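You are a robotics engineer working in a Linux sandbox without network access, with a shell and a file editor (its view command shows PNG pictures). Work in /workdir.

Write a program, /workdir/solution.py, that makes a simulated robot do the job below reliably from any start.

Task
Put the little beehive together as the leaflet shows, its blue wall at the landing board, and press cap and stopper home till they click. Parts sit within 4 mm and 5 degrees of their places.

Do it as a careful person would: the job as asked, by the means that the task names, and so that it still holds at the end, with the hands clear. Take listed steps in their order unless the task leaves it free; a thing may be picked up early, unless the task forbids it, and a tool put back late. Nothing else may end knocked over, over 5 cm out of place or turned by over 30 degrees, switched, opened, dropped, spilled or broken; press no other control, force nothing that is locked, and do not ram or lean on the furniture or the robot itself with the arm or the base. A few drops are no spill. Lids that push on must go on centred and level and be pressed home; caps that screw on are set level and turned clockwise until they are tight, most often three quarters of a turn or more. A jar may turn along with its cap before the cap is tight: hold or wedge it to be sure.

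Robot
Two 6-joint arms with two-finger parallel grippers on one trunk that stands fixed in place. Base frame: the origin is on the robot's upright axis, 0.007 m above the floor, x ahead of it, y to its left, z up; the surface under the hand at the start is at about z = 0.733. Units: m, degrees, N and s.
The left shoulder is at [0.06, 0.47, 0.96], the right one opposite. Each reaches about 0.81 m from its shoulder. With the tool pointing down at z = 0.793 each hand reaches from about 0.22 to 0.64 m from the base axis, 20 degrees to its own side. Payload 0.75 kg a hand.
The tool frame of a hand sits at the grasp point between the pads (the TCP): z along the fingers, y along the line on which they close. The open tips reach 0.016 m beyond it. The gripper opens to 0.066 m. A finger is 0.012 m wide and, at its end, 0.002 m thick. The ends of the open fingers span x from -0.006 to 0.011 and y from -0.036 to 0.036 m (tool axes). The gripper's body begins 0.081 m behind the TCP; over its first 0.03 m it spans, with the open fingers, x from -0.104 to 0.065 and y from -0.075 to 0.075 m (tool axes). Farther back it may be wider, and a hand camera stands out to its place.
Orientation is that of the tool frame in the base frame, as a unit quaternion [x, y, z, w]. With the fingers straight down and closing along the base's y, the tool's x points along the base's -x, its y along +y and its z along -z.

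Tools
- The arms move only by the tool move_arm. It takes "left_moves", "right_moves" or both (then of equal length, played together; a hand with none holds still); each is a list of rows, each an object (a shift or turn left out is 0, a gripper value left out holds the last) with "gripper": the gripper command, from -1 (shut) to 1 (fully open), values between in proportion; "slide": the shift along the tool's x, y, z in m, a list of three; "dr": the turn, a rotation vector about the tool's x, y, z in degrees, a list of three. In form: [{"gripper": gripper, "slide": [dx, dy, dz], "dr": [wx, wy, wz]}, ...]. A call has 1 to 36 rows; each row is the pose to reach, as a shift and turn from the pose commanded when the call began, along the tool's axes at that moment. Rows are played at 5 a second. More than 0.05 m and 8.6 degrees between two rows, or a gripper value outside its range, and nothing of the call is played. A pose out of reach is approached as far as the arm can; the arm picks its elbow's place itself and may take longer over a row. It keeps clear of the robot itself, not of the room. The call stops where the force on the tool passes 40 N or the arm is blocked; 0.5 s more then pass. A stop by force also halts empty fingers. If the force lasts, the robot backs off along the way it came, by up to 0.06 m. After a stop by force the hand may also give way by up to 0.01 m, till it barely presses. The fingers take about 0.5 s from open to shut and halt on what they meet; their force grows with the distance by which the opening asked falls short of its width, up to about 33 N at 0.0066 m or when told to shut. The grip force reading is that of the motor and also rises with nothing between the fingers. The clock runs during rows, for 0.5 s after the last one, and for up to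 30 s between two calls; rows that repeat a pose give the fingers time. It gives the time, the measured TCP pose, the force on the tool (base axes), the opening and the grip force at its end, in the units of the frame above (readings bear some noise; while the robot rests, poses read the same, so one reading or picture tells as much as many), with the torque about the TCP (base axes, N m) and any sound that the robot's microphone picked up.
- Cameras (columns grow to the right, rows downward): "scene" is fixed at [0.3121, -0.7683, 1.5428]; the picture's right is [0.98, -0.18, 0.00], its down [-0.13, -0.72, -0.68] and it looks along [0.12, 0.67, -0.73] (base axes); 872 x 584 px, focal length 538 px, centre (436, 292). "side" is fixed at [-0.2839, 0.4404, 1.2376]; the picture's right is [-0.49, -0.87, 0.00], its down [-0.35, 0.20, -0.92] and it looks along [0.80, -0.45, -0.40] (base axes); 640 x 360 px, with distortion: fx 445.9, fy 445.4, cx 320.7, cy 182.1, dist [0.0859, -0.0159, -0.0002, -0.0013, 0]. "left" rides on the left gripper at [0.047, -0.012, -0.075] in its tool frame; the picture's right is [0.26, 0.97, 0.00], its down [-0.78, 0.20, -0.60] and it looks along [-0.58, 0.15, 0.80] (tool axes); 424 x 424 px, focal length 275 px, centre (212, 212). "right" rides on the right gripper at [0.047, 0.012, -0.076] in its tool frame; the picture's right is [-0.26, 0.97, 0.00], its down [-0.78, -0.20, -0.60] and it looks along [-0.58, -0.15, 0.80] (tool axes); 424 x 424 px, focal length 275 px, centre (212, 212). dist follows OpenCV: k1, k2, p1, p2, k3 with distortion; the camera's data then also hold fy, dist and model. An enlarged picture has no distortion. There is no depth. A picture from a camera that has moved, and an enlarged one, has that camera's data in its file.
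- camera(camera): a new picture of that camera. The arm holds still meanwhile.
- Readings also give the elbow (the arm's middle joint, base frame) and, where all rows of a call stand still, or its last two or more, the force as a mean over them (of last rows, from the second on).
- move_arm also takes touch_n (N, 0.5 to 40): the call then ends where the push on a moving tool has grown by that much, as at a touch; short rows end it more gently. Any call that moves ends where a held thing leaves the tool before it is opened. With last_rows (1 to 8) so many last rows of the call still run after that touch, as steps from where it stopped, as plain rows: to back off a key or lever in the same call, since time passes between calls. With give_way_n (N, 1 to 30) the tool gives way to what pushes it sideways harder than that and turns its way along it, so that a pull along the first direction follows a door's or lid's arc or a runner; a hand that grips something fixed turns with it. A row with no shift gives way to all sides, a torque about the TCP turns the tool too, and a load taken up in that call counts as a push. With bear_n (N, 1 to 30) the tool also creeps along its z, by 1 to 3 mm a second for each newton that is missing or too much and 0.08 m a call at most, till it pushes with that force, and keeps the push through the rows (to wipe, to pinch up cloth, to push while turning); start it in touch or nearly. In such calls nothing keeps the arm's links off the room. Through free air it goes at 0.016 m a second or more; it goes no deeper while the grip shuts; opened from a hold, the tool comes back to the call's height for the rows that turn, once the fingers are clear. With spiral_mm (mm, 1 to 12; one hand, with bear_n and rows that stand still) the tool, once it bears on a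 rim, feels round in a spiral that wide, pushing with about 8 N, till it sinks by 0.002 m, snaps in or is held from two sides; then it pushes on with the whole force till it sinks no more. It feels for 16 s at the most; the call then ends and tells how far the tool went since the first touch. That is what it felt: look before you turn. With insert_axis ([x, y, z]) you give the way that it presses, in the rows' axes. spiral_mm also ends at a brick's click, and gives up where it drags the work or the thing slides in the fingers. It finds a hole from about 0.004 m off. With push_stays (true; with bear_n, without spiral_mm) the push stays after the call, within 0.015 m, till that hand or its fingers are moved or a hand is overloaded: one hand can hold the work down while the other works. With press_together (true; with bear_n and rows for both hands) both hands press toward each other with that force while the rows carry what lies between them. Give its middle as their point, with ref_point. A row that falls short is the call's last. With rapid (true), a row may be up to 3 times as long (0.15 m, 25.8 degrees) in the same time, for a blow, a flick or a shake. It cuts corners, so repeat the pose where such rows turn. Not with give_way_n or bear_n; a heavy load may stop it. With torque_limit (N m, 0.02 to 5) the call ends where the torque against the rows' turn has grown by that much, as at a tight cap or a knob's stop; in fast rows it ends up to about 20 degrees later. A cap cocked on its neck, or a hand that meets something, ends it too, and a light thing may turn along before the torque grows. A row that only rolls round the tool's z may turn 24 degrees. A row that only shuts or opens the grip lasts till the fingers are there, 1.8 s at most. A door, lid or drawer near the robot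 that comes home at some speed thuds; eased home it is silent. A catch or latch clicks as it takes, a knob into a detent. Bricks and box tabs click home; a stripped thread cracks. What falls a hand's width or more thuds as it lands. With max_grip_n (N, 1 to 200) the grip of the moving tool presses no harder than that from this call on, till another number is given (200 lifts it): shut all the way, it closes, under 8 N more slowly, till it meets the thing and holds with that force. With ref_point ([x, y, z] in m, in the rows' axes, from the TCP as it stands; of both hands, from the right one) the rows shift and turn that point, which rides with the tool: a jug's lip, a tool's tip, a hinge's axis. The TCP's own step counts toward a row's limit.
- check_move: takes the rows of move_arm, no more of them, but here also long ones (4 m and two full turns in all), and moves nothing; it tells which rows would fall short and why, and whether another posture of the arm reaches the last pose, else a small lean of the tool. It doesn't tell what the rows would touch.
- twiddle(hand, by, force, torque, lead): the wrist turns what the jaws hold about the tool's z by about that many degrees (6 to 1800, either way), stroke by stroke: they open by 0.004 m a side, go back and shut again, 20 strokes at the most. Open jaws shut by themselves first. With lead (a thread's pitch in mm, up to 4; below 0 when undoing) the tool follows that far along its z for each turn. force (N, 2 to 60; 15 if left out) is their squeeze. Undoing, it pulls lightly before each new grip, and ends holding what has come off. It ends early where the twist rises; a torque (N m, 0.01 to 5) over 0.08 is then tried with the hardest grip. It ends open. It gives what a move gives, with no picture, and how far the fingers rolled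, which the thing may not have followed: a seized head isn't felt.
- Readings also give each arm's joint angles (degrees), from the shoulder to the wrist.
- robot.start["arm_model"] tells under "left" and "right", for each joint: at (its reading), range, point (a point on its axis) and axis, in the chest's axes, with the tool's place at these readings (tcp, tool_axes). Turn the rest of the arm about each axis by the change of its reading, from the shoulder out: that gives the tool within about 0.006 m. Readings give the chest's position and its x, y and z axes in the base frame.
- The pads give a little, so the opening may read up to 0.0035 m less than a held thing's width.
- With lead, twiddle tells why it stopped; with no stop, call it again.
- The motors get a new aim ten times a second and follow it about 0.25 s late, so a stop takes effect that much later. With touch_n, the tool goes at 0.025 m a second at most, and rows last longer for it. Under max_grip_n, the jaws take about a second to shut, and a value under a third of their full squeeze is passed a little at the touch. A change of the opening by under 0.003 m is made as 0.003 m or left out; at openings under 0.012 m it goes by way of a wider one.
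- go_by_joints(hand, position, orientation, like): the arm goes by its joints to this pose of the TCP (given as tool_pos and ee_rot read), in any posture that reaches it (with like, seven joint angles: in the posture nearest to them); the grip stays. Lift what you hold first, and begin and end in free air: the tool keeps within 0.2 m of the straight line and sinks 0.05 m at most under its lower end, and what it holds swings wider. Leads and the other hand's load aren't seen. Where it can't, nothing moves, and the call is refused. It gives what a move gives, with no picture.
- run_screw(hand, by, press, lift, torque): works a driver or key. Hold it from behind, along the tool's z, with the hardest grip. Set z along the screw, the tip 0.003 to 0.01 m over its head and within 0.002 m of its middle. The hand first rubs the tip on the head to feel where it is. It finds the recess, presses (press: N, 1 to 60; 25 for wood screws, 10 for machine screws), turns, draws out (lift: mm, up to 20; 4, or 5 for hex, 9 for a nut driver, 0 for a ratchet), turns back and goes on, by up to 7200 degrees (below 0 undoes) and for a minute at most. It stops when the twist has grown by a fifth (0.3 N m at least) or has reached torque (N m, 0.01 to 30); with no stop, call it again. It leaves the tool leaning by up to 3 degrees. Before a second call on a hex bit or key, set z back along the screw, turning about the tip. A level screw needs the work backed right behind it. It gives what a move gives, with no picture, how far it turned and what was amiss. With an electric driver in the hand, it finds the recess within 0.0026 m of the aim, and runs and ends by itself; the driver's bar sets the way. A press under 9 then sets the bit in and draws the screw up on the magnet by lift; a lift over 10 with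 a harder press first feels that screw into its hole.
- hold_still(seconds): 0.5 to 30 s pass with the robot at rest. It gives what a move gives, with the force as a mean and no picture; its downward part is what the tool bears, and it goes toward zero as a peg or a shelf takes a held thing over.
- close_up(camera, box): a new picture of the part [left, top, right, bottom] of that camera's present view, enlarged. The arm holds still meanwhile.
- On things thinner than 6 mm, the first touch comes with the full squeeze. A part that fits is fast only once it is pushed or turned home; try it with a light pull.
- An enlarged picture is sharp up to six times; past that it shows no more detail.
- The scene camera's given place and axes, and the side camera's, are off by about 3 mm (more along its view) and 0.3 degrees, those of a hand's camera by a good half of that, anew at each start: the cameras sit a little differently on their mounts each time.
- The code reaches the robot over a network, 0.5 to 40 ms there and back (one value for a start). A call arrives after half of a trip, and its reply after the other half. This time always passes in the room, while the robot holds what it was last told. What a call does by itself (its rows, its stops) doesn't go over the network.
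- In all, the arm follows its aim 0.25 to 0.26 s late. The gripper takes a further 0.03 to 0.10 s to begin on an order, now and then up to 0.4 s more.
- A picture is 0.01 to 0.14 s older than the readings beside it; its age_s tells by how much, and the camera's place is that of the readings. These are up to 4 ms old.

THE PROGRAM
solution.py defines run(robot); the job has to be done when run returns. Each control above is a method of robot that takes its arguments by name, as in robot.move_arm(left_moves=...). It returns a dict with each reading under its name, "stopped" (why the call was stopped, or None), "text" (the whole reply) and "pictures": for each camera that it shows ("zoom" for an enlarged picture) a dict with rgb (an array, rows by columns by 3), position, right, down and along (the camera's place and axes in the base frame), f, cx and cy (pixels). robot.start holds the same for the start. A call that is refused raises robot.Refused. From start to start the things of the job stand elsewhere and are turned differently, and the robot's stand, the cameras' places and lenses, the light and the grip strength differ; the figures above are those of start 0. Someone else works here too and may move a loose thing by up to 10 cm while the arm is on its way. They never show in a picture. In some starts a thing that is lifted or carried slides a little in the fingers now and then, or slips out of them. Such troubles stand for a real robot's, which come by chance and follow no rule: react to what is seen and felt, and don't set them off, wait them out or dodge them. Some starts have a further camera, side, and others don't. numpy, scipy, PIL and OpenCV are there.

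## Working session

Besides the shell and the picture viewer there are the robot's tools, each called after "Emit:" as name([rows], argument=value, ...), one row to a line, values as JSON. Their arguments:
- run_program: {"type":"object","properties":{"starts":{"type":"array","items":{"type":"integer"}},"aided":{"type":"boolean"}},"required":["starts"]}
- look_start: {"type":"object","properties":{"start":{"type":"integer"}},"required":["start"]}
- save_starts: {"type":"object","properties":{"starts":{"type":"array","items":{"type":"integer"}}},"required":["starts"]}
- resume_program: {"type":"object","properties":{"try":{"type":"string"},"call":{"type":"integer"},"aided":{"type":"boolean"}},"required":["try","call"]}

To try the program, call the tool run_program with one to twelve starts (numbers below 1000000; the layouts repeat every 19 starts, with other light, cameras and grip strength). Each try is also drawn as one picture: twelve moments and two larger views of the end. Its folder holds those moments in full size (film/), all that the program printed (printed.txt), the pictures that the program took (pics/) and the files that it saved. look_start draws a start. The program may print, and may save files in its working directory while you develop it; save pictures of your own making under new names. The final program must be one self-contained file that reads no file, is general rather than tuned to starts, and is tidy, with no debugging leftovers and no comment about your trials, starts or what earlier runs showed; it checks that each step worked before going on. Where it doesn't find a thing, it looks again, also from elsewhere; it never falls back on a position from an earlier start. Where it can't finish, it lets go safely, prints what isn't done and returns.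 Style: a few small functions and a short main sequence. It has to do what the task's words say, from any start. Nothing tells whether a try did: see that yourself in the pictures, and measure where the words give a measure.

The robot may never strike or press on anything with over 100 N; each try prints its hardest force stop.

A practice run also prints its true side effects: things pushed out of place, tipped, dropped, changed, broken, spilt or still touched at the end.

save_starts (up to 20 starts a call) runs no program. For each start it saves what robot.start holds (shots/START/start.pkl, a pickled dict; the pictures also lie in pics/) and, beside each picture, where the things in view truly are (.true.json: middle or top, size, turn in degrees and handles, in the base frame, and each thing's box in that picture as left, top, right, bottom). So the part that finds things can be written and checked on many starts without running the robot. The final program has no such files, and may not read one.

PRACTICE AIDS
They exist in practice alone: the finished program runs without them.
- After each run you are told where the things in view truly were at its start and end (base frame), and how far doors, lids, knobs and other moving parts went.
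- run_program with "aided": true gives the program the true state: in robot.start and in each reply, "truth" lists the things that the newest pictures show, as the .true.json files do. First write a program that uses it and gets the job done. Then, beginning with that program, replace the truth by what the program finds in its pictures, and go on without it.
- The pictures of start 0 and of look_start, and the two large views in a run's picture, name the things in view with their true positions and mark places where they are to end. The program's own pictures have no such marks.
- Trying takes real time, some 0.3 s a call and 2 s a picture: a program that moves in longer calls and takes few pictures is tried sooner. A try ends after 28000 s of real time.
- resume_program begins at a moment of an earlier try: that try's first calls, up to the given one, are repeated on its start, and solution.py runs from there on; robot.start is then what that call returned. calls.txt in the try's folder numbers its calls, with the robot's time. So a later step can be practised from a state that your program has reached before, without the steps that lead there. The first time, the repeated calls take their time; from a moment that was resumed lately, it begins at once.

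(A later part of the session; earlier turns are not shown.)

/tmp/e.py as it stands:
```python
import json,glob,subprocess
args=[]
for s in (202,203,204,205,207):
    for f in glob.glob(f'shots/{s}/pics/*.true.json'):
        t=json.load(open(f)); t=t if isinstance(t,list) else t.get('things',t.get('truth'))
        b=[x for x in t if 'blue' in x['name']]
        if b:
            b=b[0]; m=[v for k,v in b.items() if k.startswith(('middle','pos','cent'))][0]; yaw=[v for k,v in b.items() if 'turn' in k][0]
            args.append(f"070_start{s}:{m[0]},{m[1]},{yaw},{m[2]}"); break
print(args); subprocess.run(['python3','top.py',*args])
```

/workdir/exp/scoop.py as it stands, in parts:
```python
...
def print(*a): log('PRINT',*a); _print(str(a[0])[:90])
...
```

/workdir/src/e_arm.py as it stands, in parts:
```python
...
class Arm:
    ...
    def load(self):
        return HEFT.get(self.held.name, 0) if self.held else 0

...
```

View /workdir/v/a.jpg

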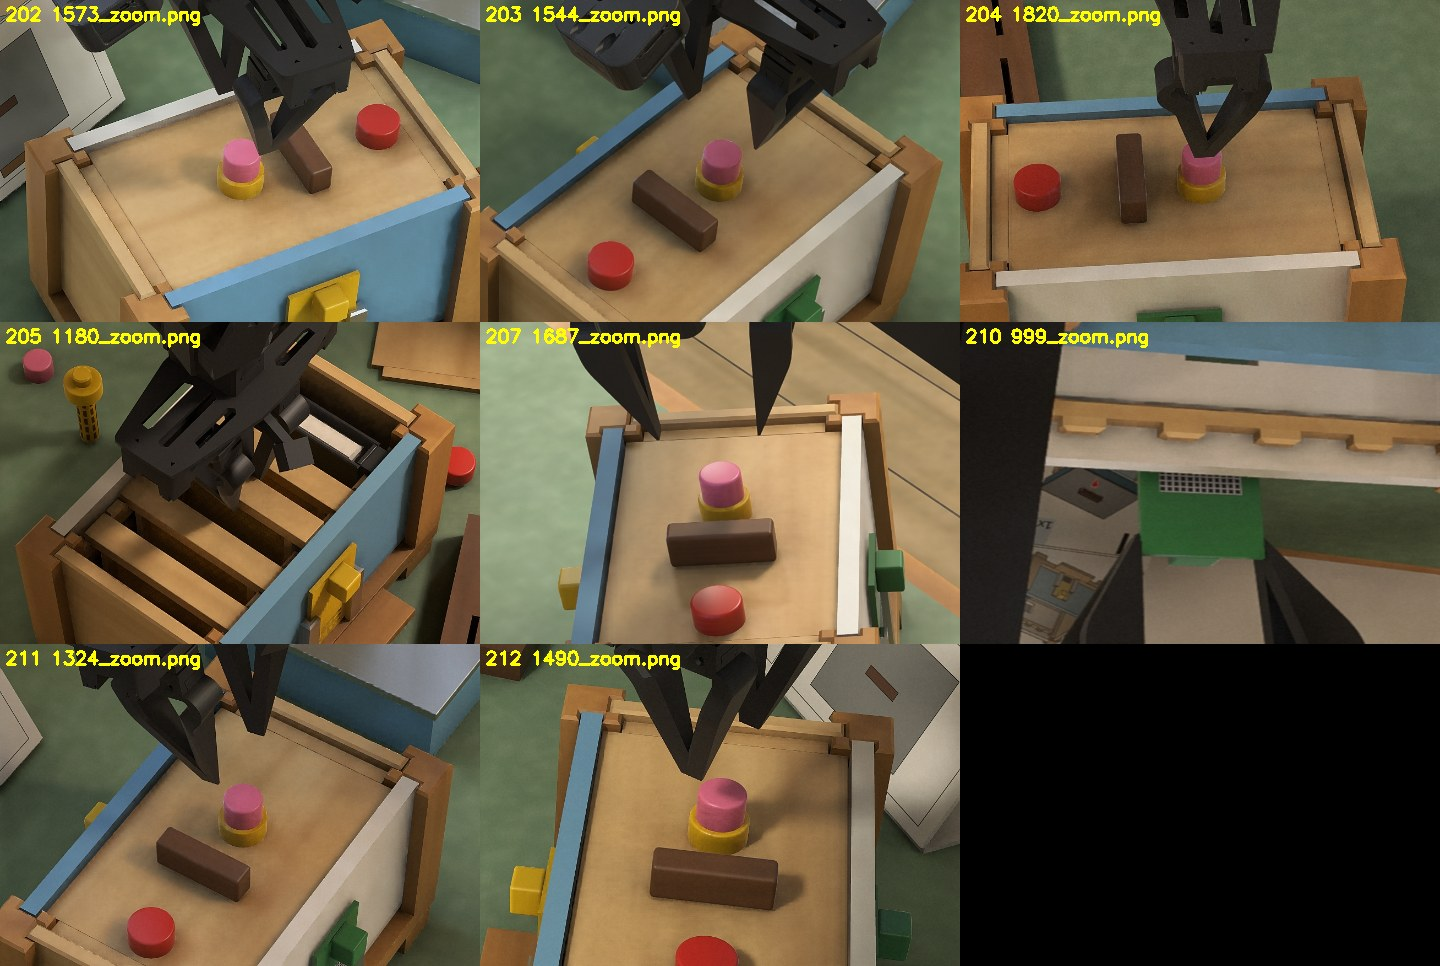

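```bash
cd /workdir && sed -i "s/if 'turn' in k/if 'yaw' in k/" /tmp/e.py && python3 /tmp/e.py; cp v/a.jpg v/b.jpg; cat fv.py; for s in 210 211; do grep -v -E "^[0-9]+ [0-9.]+ s (close_up|camera|move_arm)$" runs/072_start$s/calls.txt | grep -v hold_still | cut -c1-200 | head; done
```

```text
070_start202 fit 0.95 shift 6 mm turn 0
070_start203 fit 0.80 shift 6 mm turn 0
070_start204 fit 0.95 shift 34 mm turn -24
070_start205 fit 0.97 shift 10 mm turn 0
070_start207 fit 0.55 shift 24 mm turn 12
['070_start202:0.576,0.139,-74.0,0.791', '070_start203:0.566,0.188,-84.0,0.793', '070_start204:0.732,0.138,-89.0,0.803', '070_start205:0.632,0.06,-120.0,0.791', '070_start207:0.583,0.246,-106.0,0.808']
"""final-build viewer: python3 fv.py RUN a b [kind] -> v/a.jpg of the pictures of calls a..b"""
import sys,glob,os
from PIL import Image,ImageDraw
run,a,b=sys.argv[1],int(sys.argv[2]),int(sys.argv[3]); kind=sys.argv[4] if len(sys.argv)>4 else ''
fs=sorted((int(os.path.basename(f).split('_')[0]),f) for f in glob.glob(f'runs/{run}/pics/*{kind}.png'))
fs=[(n,f) for n,f in fs if a<=n<=b]; W=300; C=6
M=Image.new('RGB',(W*C,W*((len(fs)+C-1)//C)))
for k,(n,f) in enumerate(fs):
    im=Image.open(f).convert('RGB'); im.thumbnail((W,W)); ImageDraw.Draw(im).text((2,2),os.path.basename(f),fill=(255,255,0)); M.paste(im,(k%C*W,k//C*W))
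M.save('v/a.jpg',quality=85); print(len(fs))
```

View /workdir/v/b.jpg

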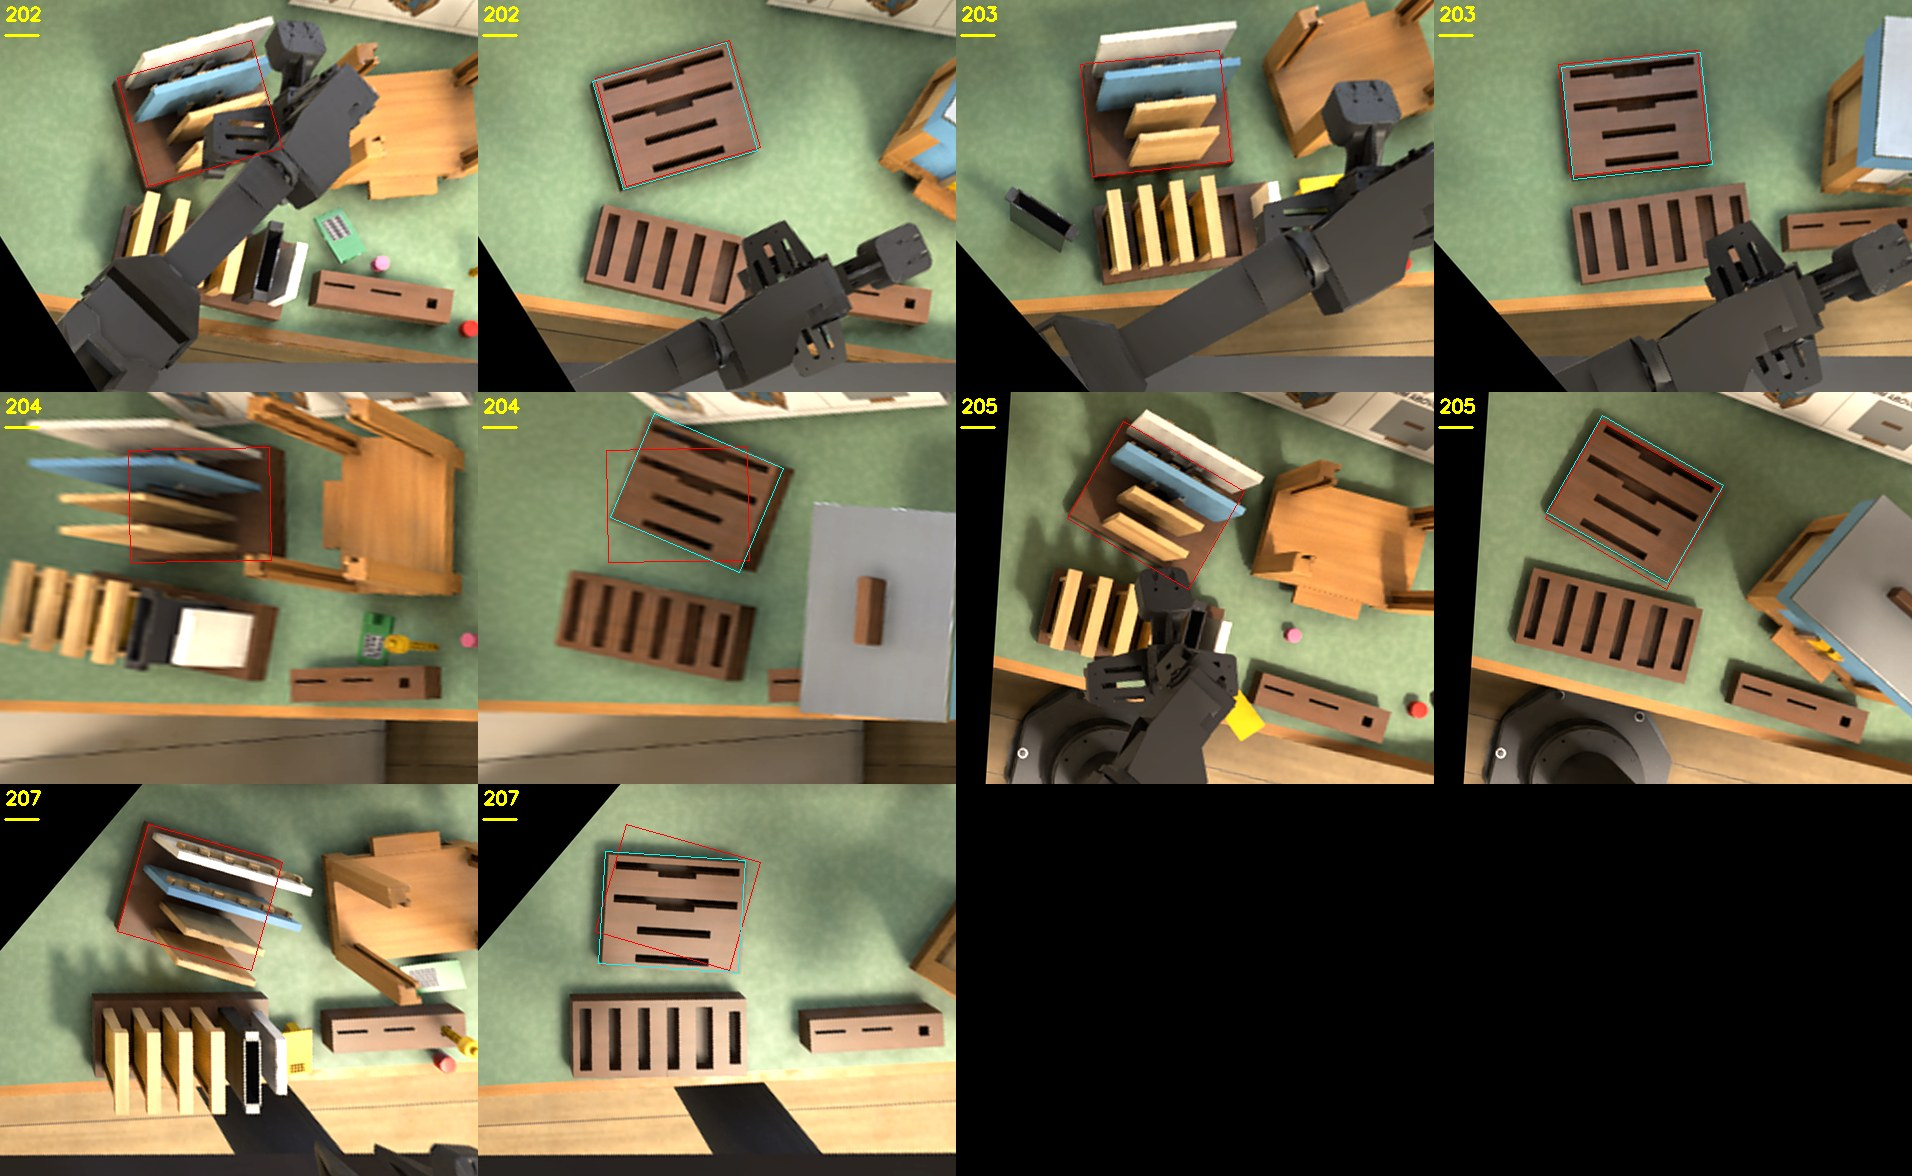

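```bash
cd /workdir && cat src/e_arm.py src/g_ways.py; for s in 210 211; do awk '{print $4}' runs/072_start$s/calls.txt | sort | uniq -c; done; head -5 runs/072_start210/calls.txt
```

```text
# ---------------------------------------------------------------- one arm

class Friction:
    """A joint rests anywhere in a band about its command; this keeps track of the bands' middles and half widths."""

    HALF = np.array([0.1, 0.8, 0.3, 0.2, 0.2, 0.2]) * DEG
    DRIFT = np.array([[0.08, 0.2, 0.25, 0.15, 0.2, 0.1], [0.01, 0.07, 0.04, 0.02, 0.02, 0.02]]).T * DEG

    def __init__(self):
        self.bands = np.c_[np.zeros(6), self.HALF]
        self.covariance = np.eye(2) * np.c_[np.full(6, DEG), self.HALF / 2][:, None] ** 2

    def lag(self, sense, torque):
        """How far the joints trail their commands, when they turn forward (1), back (-1) or are to rest (0).

        The shoulder's band sinks and widens with the torque on it.
        """
        sag = 0.157 * (torque - 4) - 0.069 * (torque - 7) * sense[1]
        return self.bands[:, 0] - sense * self.bands[:, 1] + np.eye(6)[1] * sag * DEG

    def learn(self, sense, miss, went):
        self.covariance += np.eye(2) * self.DRIFT[:, None] ** 2 * (0.02 + np.abs(went[:5]).max() / (30 * DEG))
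        stuck = sense * went < 0.06 * DEG
        miss = np.clip(miss, -1.5 * DEG, 1.5 * DEG) - stuck * sense * self.HALF / 8
        for j in np.nonzero(sense)[0]:
            row = np.array([1, -sense[j]])
            gain = self.covariance[j] @ row / (row @ self.covariance[j] @ row + (0.08 * DEG) ** 2)
            self.bands[j] += gain * miss[j]
            self.covariance[j] -= np.outer(gain, row @ self.covariance[j]) * (not stuck[j])
        self.bands[:, 1] = np.clip(self.bands[:, 1], 0, 2.5 * self.HALF)


def last_command(poses, text):
    """Where the command has got to on its way through some poses, by what the robot tells of a row that fell short."""
    if not (short := re.search(r"\(row (\d+):.*?short by ([\d.]+) m and ([\d.]+) degrees", text)):
        return poses[-1]
    goal, before, missing = poses[int(short[1])], poses[int(short[1]) - 1], np.array([float(short[2]) / MM, float(short[3])])
    return min(line(goal, before, 0.5, 0.1), key=lambda T: np.abs(missing - apart(T, goal)).sum())


class Arm:
    """Moves one hand to true poses, allowing for joint friction and for the errors of the readings."""

    LOCAL = np.r_[[0.6 * MM] * 3, [0.2 * DEG] * 3] ** 2
    PRIOR = np.r_[np.array([0.5, 0.8, 0.8, 1.5, 1.5, 1.2, 0.4, 0.4, 0.4, 0.4, 0.7, 0.3, 0.3, 0.3, 0.15, 0.15]) * DEG,
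                  [8 * MM] * 3, [0.6 * MM] * 3] ** 2

    def __init__(self, robot, side):
        start = robot.start
        self.robot, self.side = robot, side
        self.origin = start["chest position"] + np.array(start["arm_model"][side]["point"][1]) @ start["chest axes"]
        self.errors, self.covariance = np.zeros(28), np.diag(np.r_[self.LOCAL, self.PRIOR])
        self.friction, self.short = Friction(), np.zeros(6)  # by how much the joints last fell short while in touch
        self.held = self.hold = self.grasp = None  # the part in the hand, and the tool's pose in that part's frame now and at first
        self.clicked = self.thudded = self.shut = False
        self.note(start)
        self.aim = self.read
        view = View(start["pictures"][side])
        fit([view], [Body("fingers", OPEN_FINGERS, self.read)], [Play([view], spread(2, 0.2))], limits=(18, 9, 4), spacing=3)
        self.view, self.mount = view, inv(self.read) @ view.T

    @property
    def shoulder(self):
        return self.origin + self.errors[22:25]

    @property
    def load(self):
        return HEFT.get(self.held.name, 0) if self.held else 0

    @property
    def lens(self):
        self.view.T = self.T @ self.mount
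        return self.view

    def note(self, reply):
        self.read = pose(reply[self.side + "_tool_pos"], Rotation.from_quat(reply[self.side + "_ee_rot"]).as_matrix())
        self.q = backward(self.origin, self.read)
        self.gap = reply[self.side + "_finger_gap"] / MM
        self.force = np.array(reply[self.side + "_wrist_force"])
        self.T, self.moved = nudged(self.read, self.effects(self.q) @ self.errors), True
        if self.held:
            self.held.T = self.T @ inv(self.hold)

    def listen(self, reply):
        self.clicked |= "snap" in reply["text"] or "click" in reply["text"]
        self.thudded |= "thud" in reply["text"]

    def effects(self, q):
        """How each kind of error moves the tool: a local one, joint zeros and gains, base and tool."""
        T, J = forward(self.shoulder, q)[0], jacobian(self.shoulder, q)
        lean = np.vstack([np.cross(np.eye(3), T[:3, 3] - self.shoulder).T, np.eye(3)])
        tool = np.kron(np.eye(2), T[:3, :3])
        return np.hstack([np.eye(6), J, J * (q - [0, 0.5, 1.2, 0, 1.2, 0]), lean[:, :2], tool[:, 3:5],
                          np.eye(6)[:, :3], tool[:, :3]])

    def play(self, riders):
        """The play of the hand's pose, for the views and bodies that ride on it."""
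        self.covariance[:6, :6] += np.diag(self.LOCAL) / 2
        A = self.effects(self.q)
        return Play(riders, np.linalg.cholesky(A @ self.covariance @ A.T), self.T[:3, 3])

    def learn(self, play):
        """Takes in where the pictures have put that play."""
        A, before = self.effects(self.q), play.basis @ play.basis.T
        gain = self.covariance @ A.T @ inv(before)
        self.errors += gain @ (offset(self.read, nudged(self.T, play.basis @ play.amount)) - A @ self.errors)
        self.covariance -= gain @ (before - play.doubt) @ gain.T
        self.T, self.moved = nudged(self.read, A @ self.errors), False

    def joints_for(self, T):
        """The joint readings at which the hand truly has this pose."""
        q = backward(self.shoulder, T)
        for _ in range(2):
            q = backward(self.origin, nudged(T, -self.effects(q) @ self.errors))
        return q

    def send(self, aims, gap=None):
        """Plays commanded poses and sets the finger gap near their end."""
        for done in range(0, len(aims), 36):
            chunk = np.array(aims[done:done + 36])
            rows = [{"slide": D[:3, 3].tolist(), "dr": (rotvec(D[:3, :3]) / DEG).tolist()} for D in inv(self.aim) @ chunk]
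            if gap is not None and done + 36 >= len(aims):
                rows[-3:][0]["gripper"] = float(np.clip(gap / 33 - 1, -1, 1))
                self.shut = gap == 0
            reply = self.robot.move_arm(**{self.side + "_moves": rows})
            self.note(reply)
            self.listen(reply)
            self.aim = self.read if reply["stopped"] else last_command([self.aim, *chunk], reply["text"])
            if reply["stopped"] or np.greater(apart(self.aim, chunk[-1]), (8, 2)).any():
                raise Trouble(reply["stopped"] or f"the {self.side} hand falls short")

    def follow(self, postures, gap=None, free=True):
        """Goes through joint postures, each joint led by the lag that its friction causes."""
        before, mark, sense, aims, ordered = self.q, self.q, np.zeros(6), [self.aim], backward(self.origin, self.aim)
        for q in postures:
            moves = np.abs(q - mark) > 0.01 * DEG
            sense, mark = np.where(moves, np.sign(q - mark), sense), np.where(moves, q, mark)
            lag = self.friction.lag(sense, shoulder_torque(self.origin, q, self.load))
            last, ordered = ordered, np.clip(q - lag, LIMITS[0] + DEG, LIMITS[1])
            rows = int(abs(np.log(ordered[2] / last[2])) / 0.08) + 1  # a stretched elbow that bends fast reads as a blow
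            for T in forward(self.origin, np.linspace(last, ordered, rows + 1)[1:])[0]:
                aims += line(aims[-1], T, 48, 8.3)
        if apart(*aims[-2:])[0] < 2:  # the motors pass over so small a step unless the hand rolls as well
            aims.insert(-1, aims[-1] @ turn("z", -0.55 * (sense[5] or 1)))
        self.send(aims[1:], gap)
        keep = np.exp(-np.abs(self.q - before).max() / (40 * DEG))
        self.errors[:6] *= keep
        self.covariance[:6] *= keep
        self.covariance[:, :6] *= keep
        self.covariance[:6, :6] += np.diag(self.LOCAL) * (1 - keep ** 2)
        self.short = np.clip(postures[-1] - self.q, -DEG, DEG) * (not free)
        if free and np.linalg.norm(self.force) > 20 and apart(self.read, forward(self.origin, postures[-1])[0])[0] > 20:
            raise Trouble(f"the {self.side} hand has met something")
        if free:
            self.friction.learn(sense, self.q - ordered - lag, self.q - before)

    def glide(self, T, step=15, gap=None, free=True):
        """Moves in a straight line, by so many millimetres a row."""
        self.follow([self.joints_for(P) for P in line(self.T, T, step, 5)], gap, free)

    def lever(self, q):
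        """How the finger tips move with each joint."""
        J = jacobian(self.shoulder, q)
        return J[:3] + np.cross(J[3:].T, forward(self.shoulder, q)[0][:3, :3] @ PINCH * MM).T

    def haul(self, tools, forces, lead=0, step=6):
        """Goes through tool poses with the joints led so far that the finger tips push with these forces, and eases off.

        Gives by how much the joints still fell short.
        """
        stretches = zip([self.T, *tools], tools, np.broadcast_to(forces, (len(tools), 3)))
        rows = [(self.joints_for(T), force) for a, b, force in stretches for T in line(a, b, step, 3)]
        rows += rows[-1:] * max(5 - len(rows), 1)
        self.follow([q + min((k + 1) / 4, 1) * (lead + force @ self.lever(q) / STIFFNESS) for k, (q, force) in enumerate(rows)], free=False)
        log('   hauled', rows[-1][1], 'read', self.force, 'gap', self.gap, 'short', offset(self.T, tools[-1]) * SC)
        short = rows[-1][0] - self.q
        self.ease()
        return short

    def ease(self):
        """Stops pressing on what the hand touches."""
        self.follow([self.q], free=False)

    def settle(self, T, points, slack, tries=12, free=True):
        """Creeps up on a pose till these points of the tool frame lie within the slack (mm, base axes)."""
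        slack, goal, friction, least = np.broadcast_to(slack, 3) * MM, apply(T, points), copy.deepcopy(self.friction), np.inf
        for attempt in range(tries + 1):
            now = apply(self.T, points)
            miss, least = (goal - now) / slack, min(least, np.abs(goal - now).max())
            if free and np.abs(goal - now).max() > least + 5 * MM:
                self.friction = friction
                raise Trouble(f"the {self.side} hand has met something")
            if np.linalg.norm(miss, axis=1).max() < 1 + 0.08 * attempt or attempt == tries:
                break
            J = jacobian(self.shoulder, self.q)
            rows = np.vstack([(J[:3] + np.cross(J[3:].T, p - self.T[:3, 3]).T) / slack[:, None] for p in now])
            rows = np.vstack([rows / np.sqrt(len(now)), J[3:] / (0.6 * DEG)])
            want = np.r_[miss.ravel() / np.sqrt(len(now)), offset(self.T, T)[3:] / (0.6 * DEG)]
            self.follow([self.q + self.short + self.fewest_joints(rows, want)], free=free)
        return np.linalg.norm(miss, axis=1).max()

    def fewest_joints(self, rows, want):
        """The joint step that best meets rows @ step = want, given that each joint that moves scatters."""
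        best, scatter = (np.inf, None), (rows ** 2).sum(0) * (0.05 * DEG) ** 2
        for used in map(np.array, list(itertools.product((False, True), repeat=6))[1:]):
            A, step = rows[:, used], np.zeros(6)
            step[used] = np.linalg.solve(A.T @ A + np.eye(used.sum()) / (6 * DEG) ** 2, A.T @ want)
            cost = ((rows @ step - want) ** 2).sum() + scatter[used].sum()
            best = min(best, (cost, step), key=first)
        return best[1]

    def grip(self, gap):
        self.send([self.aim] * 2, gap)

    def bodies(self):
        """The arm as solids that hide things from the cameras."""
        _, elbow, wrist = forward(self.shoulder, self.q)
        waist = about("z", self.q[0])
        return [*(Body("finger", FINGERS[s], self.T @ shift(y=s * self.gap / 2)) for s in (-1, 1)),
                Body("palm", PALM, self.T),
                Body("forearm", LINK, pose(elbow, waist @ about("y", self.q[1] + self.q[2]))),
                Body("upper arm", LINK, pose(self.shoulder, waist @ about("y", self.q[1] + CRANK)))]

    def balls(self, postures=None, gap=None):
        """Balls that cover the arm and its load."""
        hand = hand_balls(self.gap if gap is None else gap)
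        if self.held:
            hand = np.vstack([hand, placed(inv(self.hold), self.held.shape.balls)])
        return arm_balls(self.shoulder, backward(self.shoulder, self.T[None]) if postures is None else postures, hand)
# ---------------------------------------------------------------- ways through free air

def joint_way(arm, start, end):
    """Postures from one to another, a row apart, easing in and out."""
    T = forward(arm.shoulder, np.linspace(start, end, 7))[0]
    rows = int(6 * max(max(mm / 28, degrees / 5.5) for mm, degrees in map(apart, T, T[1:]))) + 2
    share = np.cumsum(np.minimum(np.minimum(np.arange(rows), np.arange(rows)[::-1]) + 1, 3))
    return start + np.outer(share / share[-1], end - start)


def clearance(bench, arm, postures, gap=None, left_out=()):
    """The room that an arm and its load have at each posture."""
    balls = arm.balls(postures, gap)
    return np.minimum(room(balls, bench.obstacles(*left_out)), room_between(balls, bench.other(arm).balls()))


def detours(random):
    """Ways to leave a tool pose: up or back at first, then at random."""
    for up, back in ((0, 0), (50, 0), (0, 60), (120, 0), (80, 80), (-60, 0)):
        yield 0, lambda T: shift(z=up) @ T @ shift(z=-back)
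    for _ in range(250):
        twist = spread(45, 14) @ random.normal(size=6) * random.uniform(0.2, 1.5)
        yield random.random(), lambda T: shift(z=25) @ nudged(T, twist) @ shift(z=-15)


def free_way(arm, start, end, clear, random):
    """Postures that link two others by clear stretches, grown from both ends."""
    outs, ins = [[start]], [[end]]
    for share, leave in detours(random):
        for ways, opposite in ((outs, ins), (ins, outs)):
            way = ways[int(share * len(ways))]
            q = backward(arm.shoulder, leave(forward(arm.shoulder, way[-1])[0]))
            if not np.allclose(q, way[-1]):
                if not (np.isfinite(strain(q)) and clear(way[-1], q)):
                    continue
                ways.append(way := [*way, q])
            for rest in sorted(opposite, key=lambda other: np.abs(other[-1] - q).sum())[:4]:
                if clear(q, rest[-1]):
                    whole = way + rest[::-1] if ways is outs else rest + way[::-1]
                    for k in range(len(whole) - 2, 0, -1):
                        if clear(whole[k - 1], whole[k + 1]):
                            del whole[k]
                    return whole[1:]
    raise Trouble(f"the {arm.side} arm has no free way")


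def wend(bench, arm, T, gap=None):
    """Takes a hand to a pose by a way that keeps clear of everything."""
    start, end = backward(arm.shoulder, np.array([arm.T, T]))
    at_ends = np.r_[clearance(bench, arm, start[None]), clearance(bench, arm, end[None])]
    overhang = bench.overhang(arm.balls(np.array([start, end]))).max() + 25 * MM
    load = lambda *postures: burden(arm.shoulder, postures, arm.load).max()

    def clear(a, b):
        postures = np.linspace(a, b, 2 * len(joint_way(arm, a, b)))
        if bench.overhang(arm.balls(postures)).max() > overhang or load(*postures) > load(start, end) + 1:
            return False
        gone = np.linalg.norm(forward(arm.shoulder, postures)[0][:, None, :3, 3] - [arm.T[:3, 3], T[:3, 3]], axis=2)
        return (clearance(bench, arm, postures) > np.minimum((at_ends - 3 * MM + 0.06 * gone).min(1), 22 * MM)).all()

    stations = [arm.q, *(arm.joints_for(forward(arm.shoulder, q)[0]) for q in free_way(arm, start, end, clear, bench.random))]
    arm.follow(np.vstack([joint_way(arm, a, b) for a, b in zip(stations, stations[1:])]), gap)


def park(bench, arm, *coming):
    """Folds an arm out of the other's way and of its coming postures; the camera faces the table, and a load stays over it."""
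    other, outward = bench.other(arm), np.sign(arm.shoulder[1])
    posture = np.array([-22, 12, 72, 0, 85, 0] if arm.held else [-66 * outward, -13, 103, 0, 72, 0])
    postures = (posture + outward * np.outer((0, 18, 36, 55), np.eye(6)[0])) * DEG
    spare = room_between(arm.balls(postures), other.balls(np.array([other.q, *coming])).reshape(-1, 4))
    posture = postures[np.argmax(np.minimum(spare, 40 * MM))]
    if np.abs(arm.q - posture).max() > 10 * DEG:
        wend(bench, arm, forward(arm.shoulder, posture)[0])


def travel(bench, arm, T, gap=None):
    """Takes a hand to a pose; the other arm, if idle, makes room for it to work there."""
    other, coming = bench.other(arm), backward(arm.shoulder, np.array([T, T @ shift(z=50), shift(z=50) @ T, shift(z=100) @ T]))
    if not other.held and room_between(arm.balls(coming), other.balls()).min() < 30 * MM:
        park(bench, other, *coming)
    wend(bench, arm, T, gap)
    250 camera
    940 close_up
    551 move_arm
    201 camera
    719 close_up
    447 move_arm
1 3.6 s move_arm
2 5.8 s move_arm
3 8.1 s move_arm
4 9.8 s move_arm
5 16.6 s move_arm
```

View /workdir/runs/072_start210/film.png

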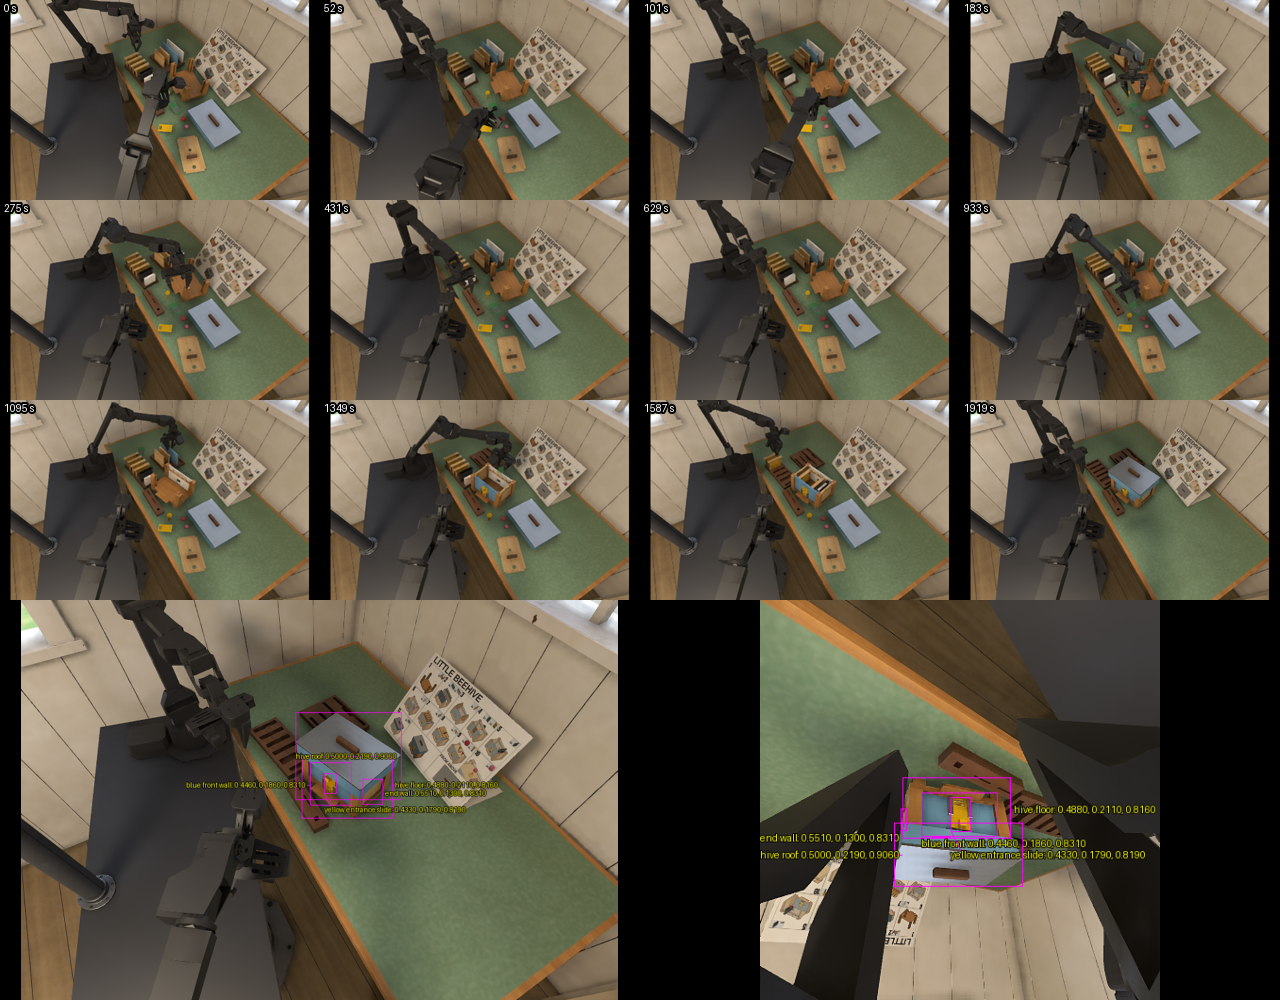

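```bash
cd /workdir && cat runs/072_start210/pics/000_scene.json; echo; ls runs/072_start210/pics/000_*; grep -n move_arm runs/072_start210/calls.txt | head -50 | cut -d: -f2 | awk '{printf "%s@%s ", $1,$2}'; echo; cat src/d_kinematics.py | head -90; python3 - <<'E'
import glob,json,os
fs=sorted((int(os.path.basename(f).split('_')[0]),f) for f in glob.glob('runs/072_start210/pics/*_right.json'))
for n,f in fs[:22]:
    c=json.load(open(f)); print(n,c['position'],c['along'])
E
```

```text
{"position": [0.2285, -0.4473, 1.6792], "right": [0.9641, -0.2654, 0.0], "down": [-0.2182, -0.7924, -0.5697], "along": [0.1512, 0.5492, -0.8219], "f": 522.5, "cx": 436.0, "cy": 292.0, "age_s": 0.043}
runs/072_start210/pics/000_left.json
runs/072_start210/pics/000_left.png
runs/072_start210/pics/000_right.json
runs/072_start210/pics/000_right.png
runs/072_start210/pics/000_scene.json
runs/072_start210/pics/000_scene.png
runs/072_start210/pics/000_side.json
runs/072_start210/pics/000_side.png
1@3.6 2@5.8 3@8.1 4@9.8 5@16.6 37@36.0 58@80.2 59@84.0 73@107.1 74@112.1 80@126.5 81@132.9 89@149.6 90@156.2 97@172.8 98@178.3 106@195.5 107@202.1 114@218.6 115@223.6 120@237.4 121@243.4 127@259.6 128@266.0 135@281.9 136@287.9 141@301.9 142@306.7 146@319.1 147@324.3 150@337.8 151@344.7 153@358.5 154@362.9 159@374.9 160@378.9 166@391.2 167@394.4 170@404.5 171@408.9 175@421.8 176@428.8 182@443.9 183@449.4 186@463.9 187@468.5 190@482.1 191@483.6 192@488.4 195@501.9 
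# ---------------------------------------------------------------- kinematics

UPPER_ARM, FOREARM, HAND_LENGTH, CRANK = 0.3059, 0.3, 0.1998, 11.31 * DEG
LIMITS = np.array([[-175, -104, 11.31, -175, -105, -175], [175, 70, 178, 175, 126, 175]]) * DEG
STIFFNESS = np.array([75, 265, 230, 45, 50, 15])  # N m per radian


def about(axis, angles):
    """A stack of rotations about one axis."""
    i, j = {"y": (2, 0), "z": (0, 1)}[axis]
    R = np.broadcast_to(np.eye(3), np.shape(angles) + (3, 3)).copy()
    R[..., i, i] = R[..., j, j] = np.cos(angles)
    R[..., j, i] = np.sin(angles)
    R[..., i, j] = -R[..., j, i]
    return R


def forward(shoulder, q):
    """Tool poses, elbows and wrists for a stack of joint angles."""
    q = np.moveaxis(np.asarray(q), -1, 0)
    waist = about("z", q[0])
    elbow = shoulder + UPPER_ARM * (waist @ about("y", q[1] + CRANK))[..., 2]
    forearm = waist @ about("y", q[1] + q[2])
    wrist = elbow + FOREARM * forearm[..., 2]
    T = np.broadcast_to(np.eye(4), q.shape[1:] + (4, 4)).copy()
    T[..., :3, :3] = forearm @ about("z", q[3]) @ about("y", q[4]) @ about("z", q[5])
    T[..., :3, 3] = wrist + HAND_LENGTH * T[..., :3, 2]
    return T, elbow, wrist


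def backward(shoulder, T):
    """Joint angles, elbow up, for a stack of tool poses; an elbow at its limit means out of reach."""
    w = T[..., :3, 3] - HAND_LENGTH * T[..., :3, 2] - shoulder
    span = (w * w).sum(-1)
    bend = np.arccos(np.clip((span - UPPER_ARM ** 2 - FOREARM ** 2) / (2 * UPPER_ARM * FOREARM), -1, 1))
    q0 = np.arctan2(w[..., 1], w[..., 0])
    q1 = (np.arctan2(np.hypot(w[..., 0], w[..., 1]), w[..., 2]) - CRANK
          - np.arctan2(FOREARM * np.sin(bend), UPPER_ARM + FOREARM * np.cos(bend)))
    R = np.swapaxes(about("z", q0) @ about("y", q1 + bend + CRANK), -1, -2) @ T[..., :3, :3]
    return np.stack([q0, q1, bend + CRANK, np.arctan2(R[..., 1, 2], R[..., 0, 2]),
                     np.arccos(np.clip(R[..., 2, 2], -1, 1)), np.arctan2(R[..., 2, 1], -R[..., 2, 0])], -1)


def jacobian(shoulder, q):
    T = forward(shoulder, np.vstack([q, q + 1e-5 * np.eye(6)]))[0]
    return np.array([offset(T[0], moved) for moved in T[1:]]).T / 1e-5


def strain(q):
    """How awkward postures are; infinite for those that the arm cannot or should not take."""
    d = q / DEG
    allowed = (((q > LIMITS[0] + 3 * DEG) & (q < LIMITS[1] - 3 * DEG)).all(-1) & (d[..., 1] > -20) & (d[..., 2] > 29)
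               & (d[..., 2] < 162) & (d[..., 4] > 15) & (np.abs(d[..., 3]) < 135) & (np.abs(d[..., 0]) < 110))
    cost = ((np.maximum(55 - d[..., 2], 0) / 20) ** 2 + (np.maximum(35 - d[..., 4], 0) / 15) ** 2
            + (np.maximum(d[..., 1] - 60, 0) / 6) ** 2 + (np.maximum(d[..., 4] - 112, 0) / 8) ** 2
            + (np.maximum(np.abs(d[..., 5]) - 155, 0) / 12) ** 2 + (d[..., 3] / 200) ** 2 + (d[..., 5] / 400) ** 2)
    return np.where(allowed, cost, np.inf)


def shoulder_torque(shoulder, q, weight):
    """What the shoulder bears (N m) at these postures with a weight in the hand."""
    T, elbow, wrist = forward(shoulder, q)
    return np.linalg.norm((np.stack([elbow, wrist, T[..., :3, 3]], -2) - shoulder)[..., :2], axis=-1) @ [10, 8, 4 + weight]


def burden(shoulder, q, weight):
    """How hard it is to raise the arm from these postures with a weight in the hand."""
    return np.interp(shoulder_torque(shoulder, q, weight), (11.3, 11.8, 12.05, 13), (0, 1.5, 10, 40)) * (weight > 2)


# ---------------------------------------------------------------- the robot's own shape (millimetres)

def finger_tip(sign, half_gap, paint):
    sections = ((16.5, (-1.9, 8.0), (0, 1.3)), (-27.5, (-17.6, 16.8), (4.3, 21.1)))
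    return Solid([(x, sign * (half_gap + y), z) for z, xs, ys in sections for x in xs for y in ys], paint)


def finger_root(sign, half_gap):
    sections = ((-27, (-18, 17), (4, 21.5)), (-45, (-24, 28), (5, 25)), (-72, (-20, 22), (5, 25)))
    return Solid([(x, sign * (half_gap + y), z) for z, xs, ys in sections for x in xs for y in ys], "robot")


OPEN_FINGERS = Shape([part for s in (-1, 1) for part in (finger_tip(s, 33, "black"), finger_root(s, 33))])
FINGERS = {s: Shape([finger_tip(s, 0, "robot"), finger_root(s, 0)]) for s in (-1, 1)}
PALM = Shape([box(18, 76, (-100, -73), "robot"), box((-38, 22), 40, (-225, -100), "robot"),
              box((18, 65), 22, (-95, -70), "robot"), box((-114, -38), 25, (-135, -90), "robot")])
LINK = Shape([box(30, 30, (-30, 330), "robot")])
PINCH, LENS = np.array([3.0, 0.0, 15.0]), np.array([47.0, 0.0, -75.0])
FINGER_BALLS = np.array([(x, y, z, r) for z, r, y, xs in (
    (15, 1.5, 0.9, (-0.5, 6.5)), (10, 2, 2.4, (-2, 7)), (4, 3, 4.1, (-3.5, 2, 7.5)), (-3, 4, 6, (-5, 1.5, 8)),
0 [0.3063, 0.0198, 1.0565] [0.5622, -0.1747, -0.8083]
43 [0.4153, -0.04, 0.9785] [-0.0578, -0.0657, -0.9961]
70 [0.3531, -0.0078, 1.0024] [0.6103, -0.1013, -0.7858]
89 [0.4555, -0.1027, 1.0379] [0.198, 0.0158, -0.98]
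140 [0.4489, -0.031, 1.0256] [0.2253, -0.1094, -0.9681]
172 [0.4245, -0.0293, 1.0368] [0.2683, -0.2397, -0.9331]
178 [0.3792, -0.0307, 1.0241] [0.1722, -0.3611, -0.9164]
183 [0.5892, -0.1846, 1.0134] [-0.1578, -0.1269, -0.9792]
206 [0.3639, -0.0497, 1.007] [-0.2267, 0.301, -0.9263]
219 [0.5, -0.1619, 1.0915] [-0.1542, 0.0426, -0.9872]
224 [0.3568, -0.1272, 1.0203] [0.4063, -0.266, -0.8742]
243 [0.5525, -0.1908, 0.9495] [0.1462, 0.1088, -0.9833]
247 [0.272, -0.0844, 1.0461] [-0.2603, -0.0097, -0.9655]
257 [0.4316, -0.0687, 1.0749] [-0.4965, 0.0463, -0.8668]
266 [0.5515, -0.096, 1.0799] [0.1806, -0.3445, -0.9213]
279 [0.4224, -0.1376, 0.9721] [-0.0152, 0.0552, -0.9983]
288 [0.4377, -0.1957, 1.0417] [0.1085, -0.3313, -0.9373]
294 [0.3025, -0.1268, 1.0134] [0.1838, 0.0625, -0.981]
297 [0.2935, -0.3231, 1.1622] [0.5584, 0.0979, -0.8238]
300 [0.2599, -0.1669, 1.1713] [0.4904, -0.2407, -0.8376]
304 [0.4955, -0.4404, 1.1582] [0.0873, 0.5259, -0.846]
355 [0.293, -0.3229, 1.1651] [0.5683, 0.1002, -0.8167]
```

```bash
cd /workdir && cat runs/072_start210/pics/000_side.json; echo; python3 - <<'E'
from PIL import Image
import glob,os
d='runs/072_start210/pics/'
fs=sorted((int(os.path.basename(f).split('_')[0]),f) for f in glob.glob(d+'*.png'))[:7]
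print([os.path.basename(f) for n,f in fs])
M=Image.new('RGB',(1744,1010))
M.paste(Image.open(d+'000_scene.png'),(0,0)); M.paste(Image.open([f for n,f in fs if 'scene' in f][-1]),(872,0)); M.paste(Image.open(d+'000_side.png'),(0,584)); M.paste(Image.open(d+'000_left.png'),(700,584)); M.paste(Image.open(d+'000_right.png'),(1150,584))
M.save('v/a.jpg',quality=85)
E
cat exp/devkit.py | head -70; cat exp/go.py; cat build.py
```

```text
{"position": [0.2807, -1.0671, 1.4438], "right": [0.9917, -0.1283, 0.0], "down": [-0.0587, -0.4536, -0.8893], "along": [0.1141, 0.8819, -0.4574], "f": 478.9, "cx": 320.7, "cy": 182.1, "fy": 478.4, "dist": [0.0859, -0.0159, -0.0002, -0.0013, 0], "model": "radial", "age_s": 0.044}
['000_left.png', '000_right.png', '000_scene.png', '000_side.png', '008_scene.png', '009_zoom.png', '010_zoom.png']
import pickle,time,os,sys,traceback
np.set_printoptions(precision=1,suppress=True,linewidth=220)
SC=np.array([1e3]*3+[1/DEG]*3)
_T0=time.time()
def log(*a):
    with open('log.txt','a') as f: __import__('builtins').print(f'[{PX.n if PX else 0} {time.time()-_T0:.0f}]',*a,file=f)
PX=None
class Proxy:
    def __init__(s,r,n=0): s.r=r; s.start=r.start; s.Refused=r.Refused; s.n=n; s.last=r.start
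    def __getattr__(s,k):
        if k.startswith('__'): raise AttributeError(k)
        def f(**kw):
            s.n+=1; o=getattr(s.r,k)(**kw)
            if 'clock' in o: s.last=o
            extra=[l for l in o['text'].split('\n') if l and 'joints allow' not in l and not l.startswith(('clock','left_','right_','chest','stops so far'))]
            if extra and (k not in('camera','close_up') or 'heard' in o['text']): log(k,extra)
            return o
        return f
NAMES={'hive floor':'floor','blue front wall':'blue wall','white back wall':'white wall','end wall':'end wall','yellow entrance slide':'yellow slide','green vent slide':'green slide','comb frame':'frame','black feeder':'feeder','sugar slab':'slab','crown board':'crown board','queen cage':'cage','hive roof':'roof'}
def from_truth(bench,TT):
    B=[]
    for t in TT:
        n=NAMES[t['name']]; S=SHAPES[n]
        B.append(Body(n,S,pose(t['centre'])@turn('z',t['yaw'])@turn('x',-90 if t['tilt']==90 else t['tilt'])@pose(-S.middle)))
    g=lambda n:[b for b in B if b.name==n][0]
    wr=Body('wall rack',SHAPES['wall rack'],g('blue wall').T@shift(z=-6)); fr=Body('frame rack',SHAPES['frame rack'],g('slab').T@shift(z=-6))
    bench.table.T=shift(z=g('floor').T[2,3]/MM)
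    for b in B:
        if 'wall' in b.name: b.base=wr
        if b.name in('frame','slab','feeder') and b.T[2,3]>bench.table.T[2,3]+0.003: b.base=fr
    bench.bodies=B+[wr,fr]
def overlay(view,bodies,others=(),k=1,spacing=4):
    im=cv2.resize(view.rgb,None,fx=k,fy=k,interpolation=cv2.INTER_CUBIC)
    px=visible_edges(view,bodies,others,spacing)[1]
    for p in (px+0.5)*k-0.5: cv2.circle(im,(int(p[0]*16),int(p[1]*16)),8,(255,0,255),-1,cv2.LINE_AA,4)
    return im
_shoot,_look=Bench.shoot,Bench.look
SHOTS=[]
def shoot_(s,*a,**k):
    v=_shoot(s,*a,**k); SHOTS.append(v); return v
def slim(v): return dict(rgb=cv2.imencode('.png',v.rgb)[1],T=v.T,f=v.f,c=v.centre,cast=v.cast)
def look_(s,part,*a,**k):
    SHOTS.clear(); b4={o:o.T for o in s.arms}; P={b:b.T for b in s.bodies}; t=time.process_time()
    sup=_look(s,part,*a,**k)
    log('look',part.name,'%.2f/%d'%sup[part],'moved',offset(P[part],part.T)*SC,*[f'{o.side} {offset(b4[o],o.T)*SC}' for o in s.arms if np.abs(offset(b4[o],o.T)*SC).max()>0.5],len(SHOTS),'views','all %.2f'%(sum(a*n for a,n in sup.values())/max(1,sum(n for a,n in sup.values()))),'cpu %.1f'%(time.process_time()-t))
    rb=[b for arm in s.arms for b in arm.bodies()]
    pickle.dump(dict(views=[slim(v) for v in SHOTS],bodies=[(b.name,b.T,P[b]) for b in s.bodies],part=s.bodies.index(part),robot=[(b.name,b.T) for b in rb],truth=PX.last.get('truth')),open(f'look{PX.n:04d}.pkl','wb'))
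    return sup
Bench.shoot,Bench.look=shoot_,look_
_settle=Arm.settle
def settle_(s,T,*a,**k):
    n=PX.n; r=_settle(s,T,*a,**k); log('settle',s.side,PX.n-n,'calls miss %.2f'%r,offset(s.T,T)*SC); return r
Arm.settle=settle_
class _P(pickle.Pickler):
    def persistent_id(s,o):
        if isinstance(o,Proxy): return 'robot'
        if isinstance(o,Shape): return next((k for k,v in {**SHAPES,'TABLE':TABLE}.items() if v is o))
        if isinstance(o,type) and globals().get(o.__name__) is o: return 'class '+o.__name__
class _U(pickle.Unpickler):
    def persistent_load(s,k): return PX if k=='robot' else globals()[k[6:]] if k.startswith('class ') else {**SHAPES,'TABLE':TABLE}[k]
def snap(bench,tag=''):
    log('SNAP',tag,'call',PX.n,'clock',PX.last['clock']); _P(open(f'snap{PX.n:04d}.pkl','wb')).dump((PX.n,bench,[(p.base,p.part) for p in LEAFLET]))
def begin(robot,resume=None):
    global PX
    PX=Proxy(robot)
    if resume:
        PX.n,bench,L=_U(open(resume,'rb')).load()
        for p,l in zip(LEAFLET,L): p.base,p.part=l
        return bench
    return Bench(PX)
RES=None
UPTO=17
_run,_Bench,_fill,_survey=run,Bench,fill,survey
_wrap('set_aside',lambda b,p,*s:(p.name,)); _wrap('recover',lambda b:()); _wrap('touch_top',lambda b,a,p,t,*r:(p.name,t[:,2]))
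_print=print
def print(*a):
    log('PRINT',*a); _print(str(a[0])[:90])
    if isinstance(a[0],Exception) and not isinstance(a[0],Trouble): log('CRASH',traceback.format_exc()); _print('CRASH')
def fill(bench,place):
    if place.part: return
    snap(bench,f'FILL {LEAFLET.index(place)} {place.name}'); _fill(bench,place)
def run(robot):
    bench=begin(robot,RES)
    try:
        if RES or persist(bench,survey):
            for place in LEAFLET[:UPTO]:
                if not persist(bench,fill,place): break
        snap(bench,'TIDY')
        for step in (empty_hands,put_rack_back,stand_back): persist(bench,step)
        snap(bench,'END')
        print('missing %s'%[p.name for p in LEAFLET if not p.part][:3])
    except Exception: log('CRASH',traceback.format_exc()); snap(bench,'crash'); raise
"""plain: final build (log lines stripped); with extra files: dev build"""
import glob,sys,re
def source(extra=None,main=True):
    fs=[f for f in sorted(glob.glob('/workdir/src/*.py'))]
    return '\n\n'.join(open(f).read().rstrip('\n')+'\n' for f in fs+(extra or []))
if __name__=='__main__':
    s=source(sys.argv[1:])
    if not sys.argv[1:]: s=re.sub(r'(?m)^ +log\(.*\n','',s)
    open('/workdir/solution.py','w').write(s)
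```

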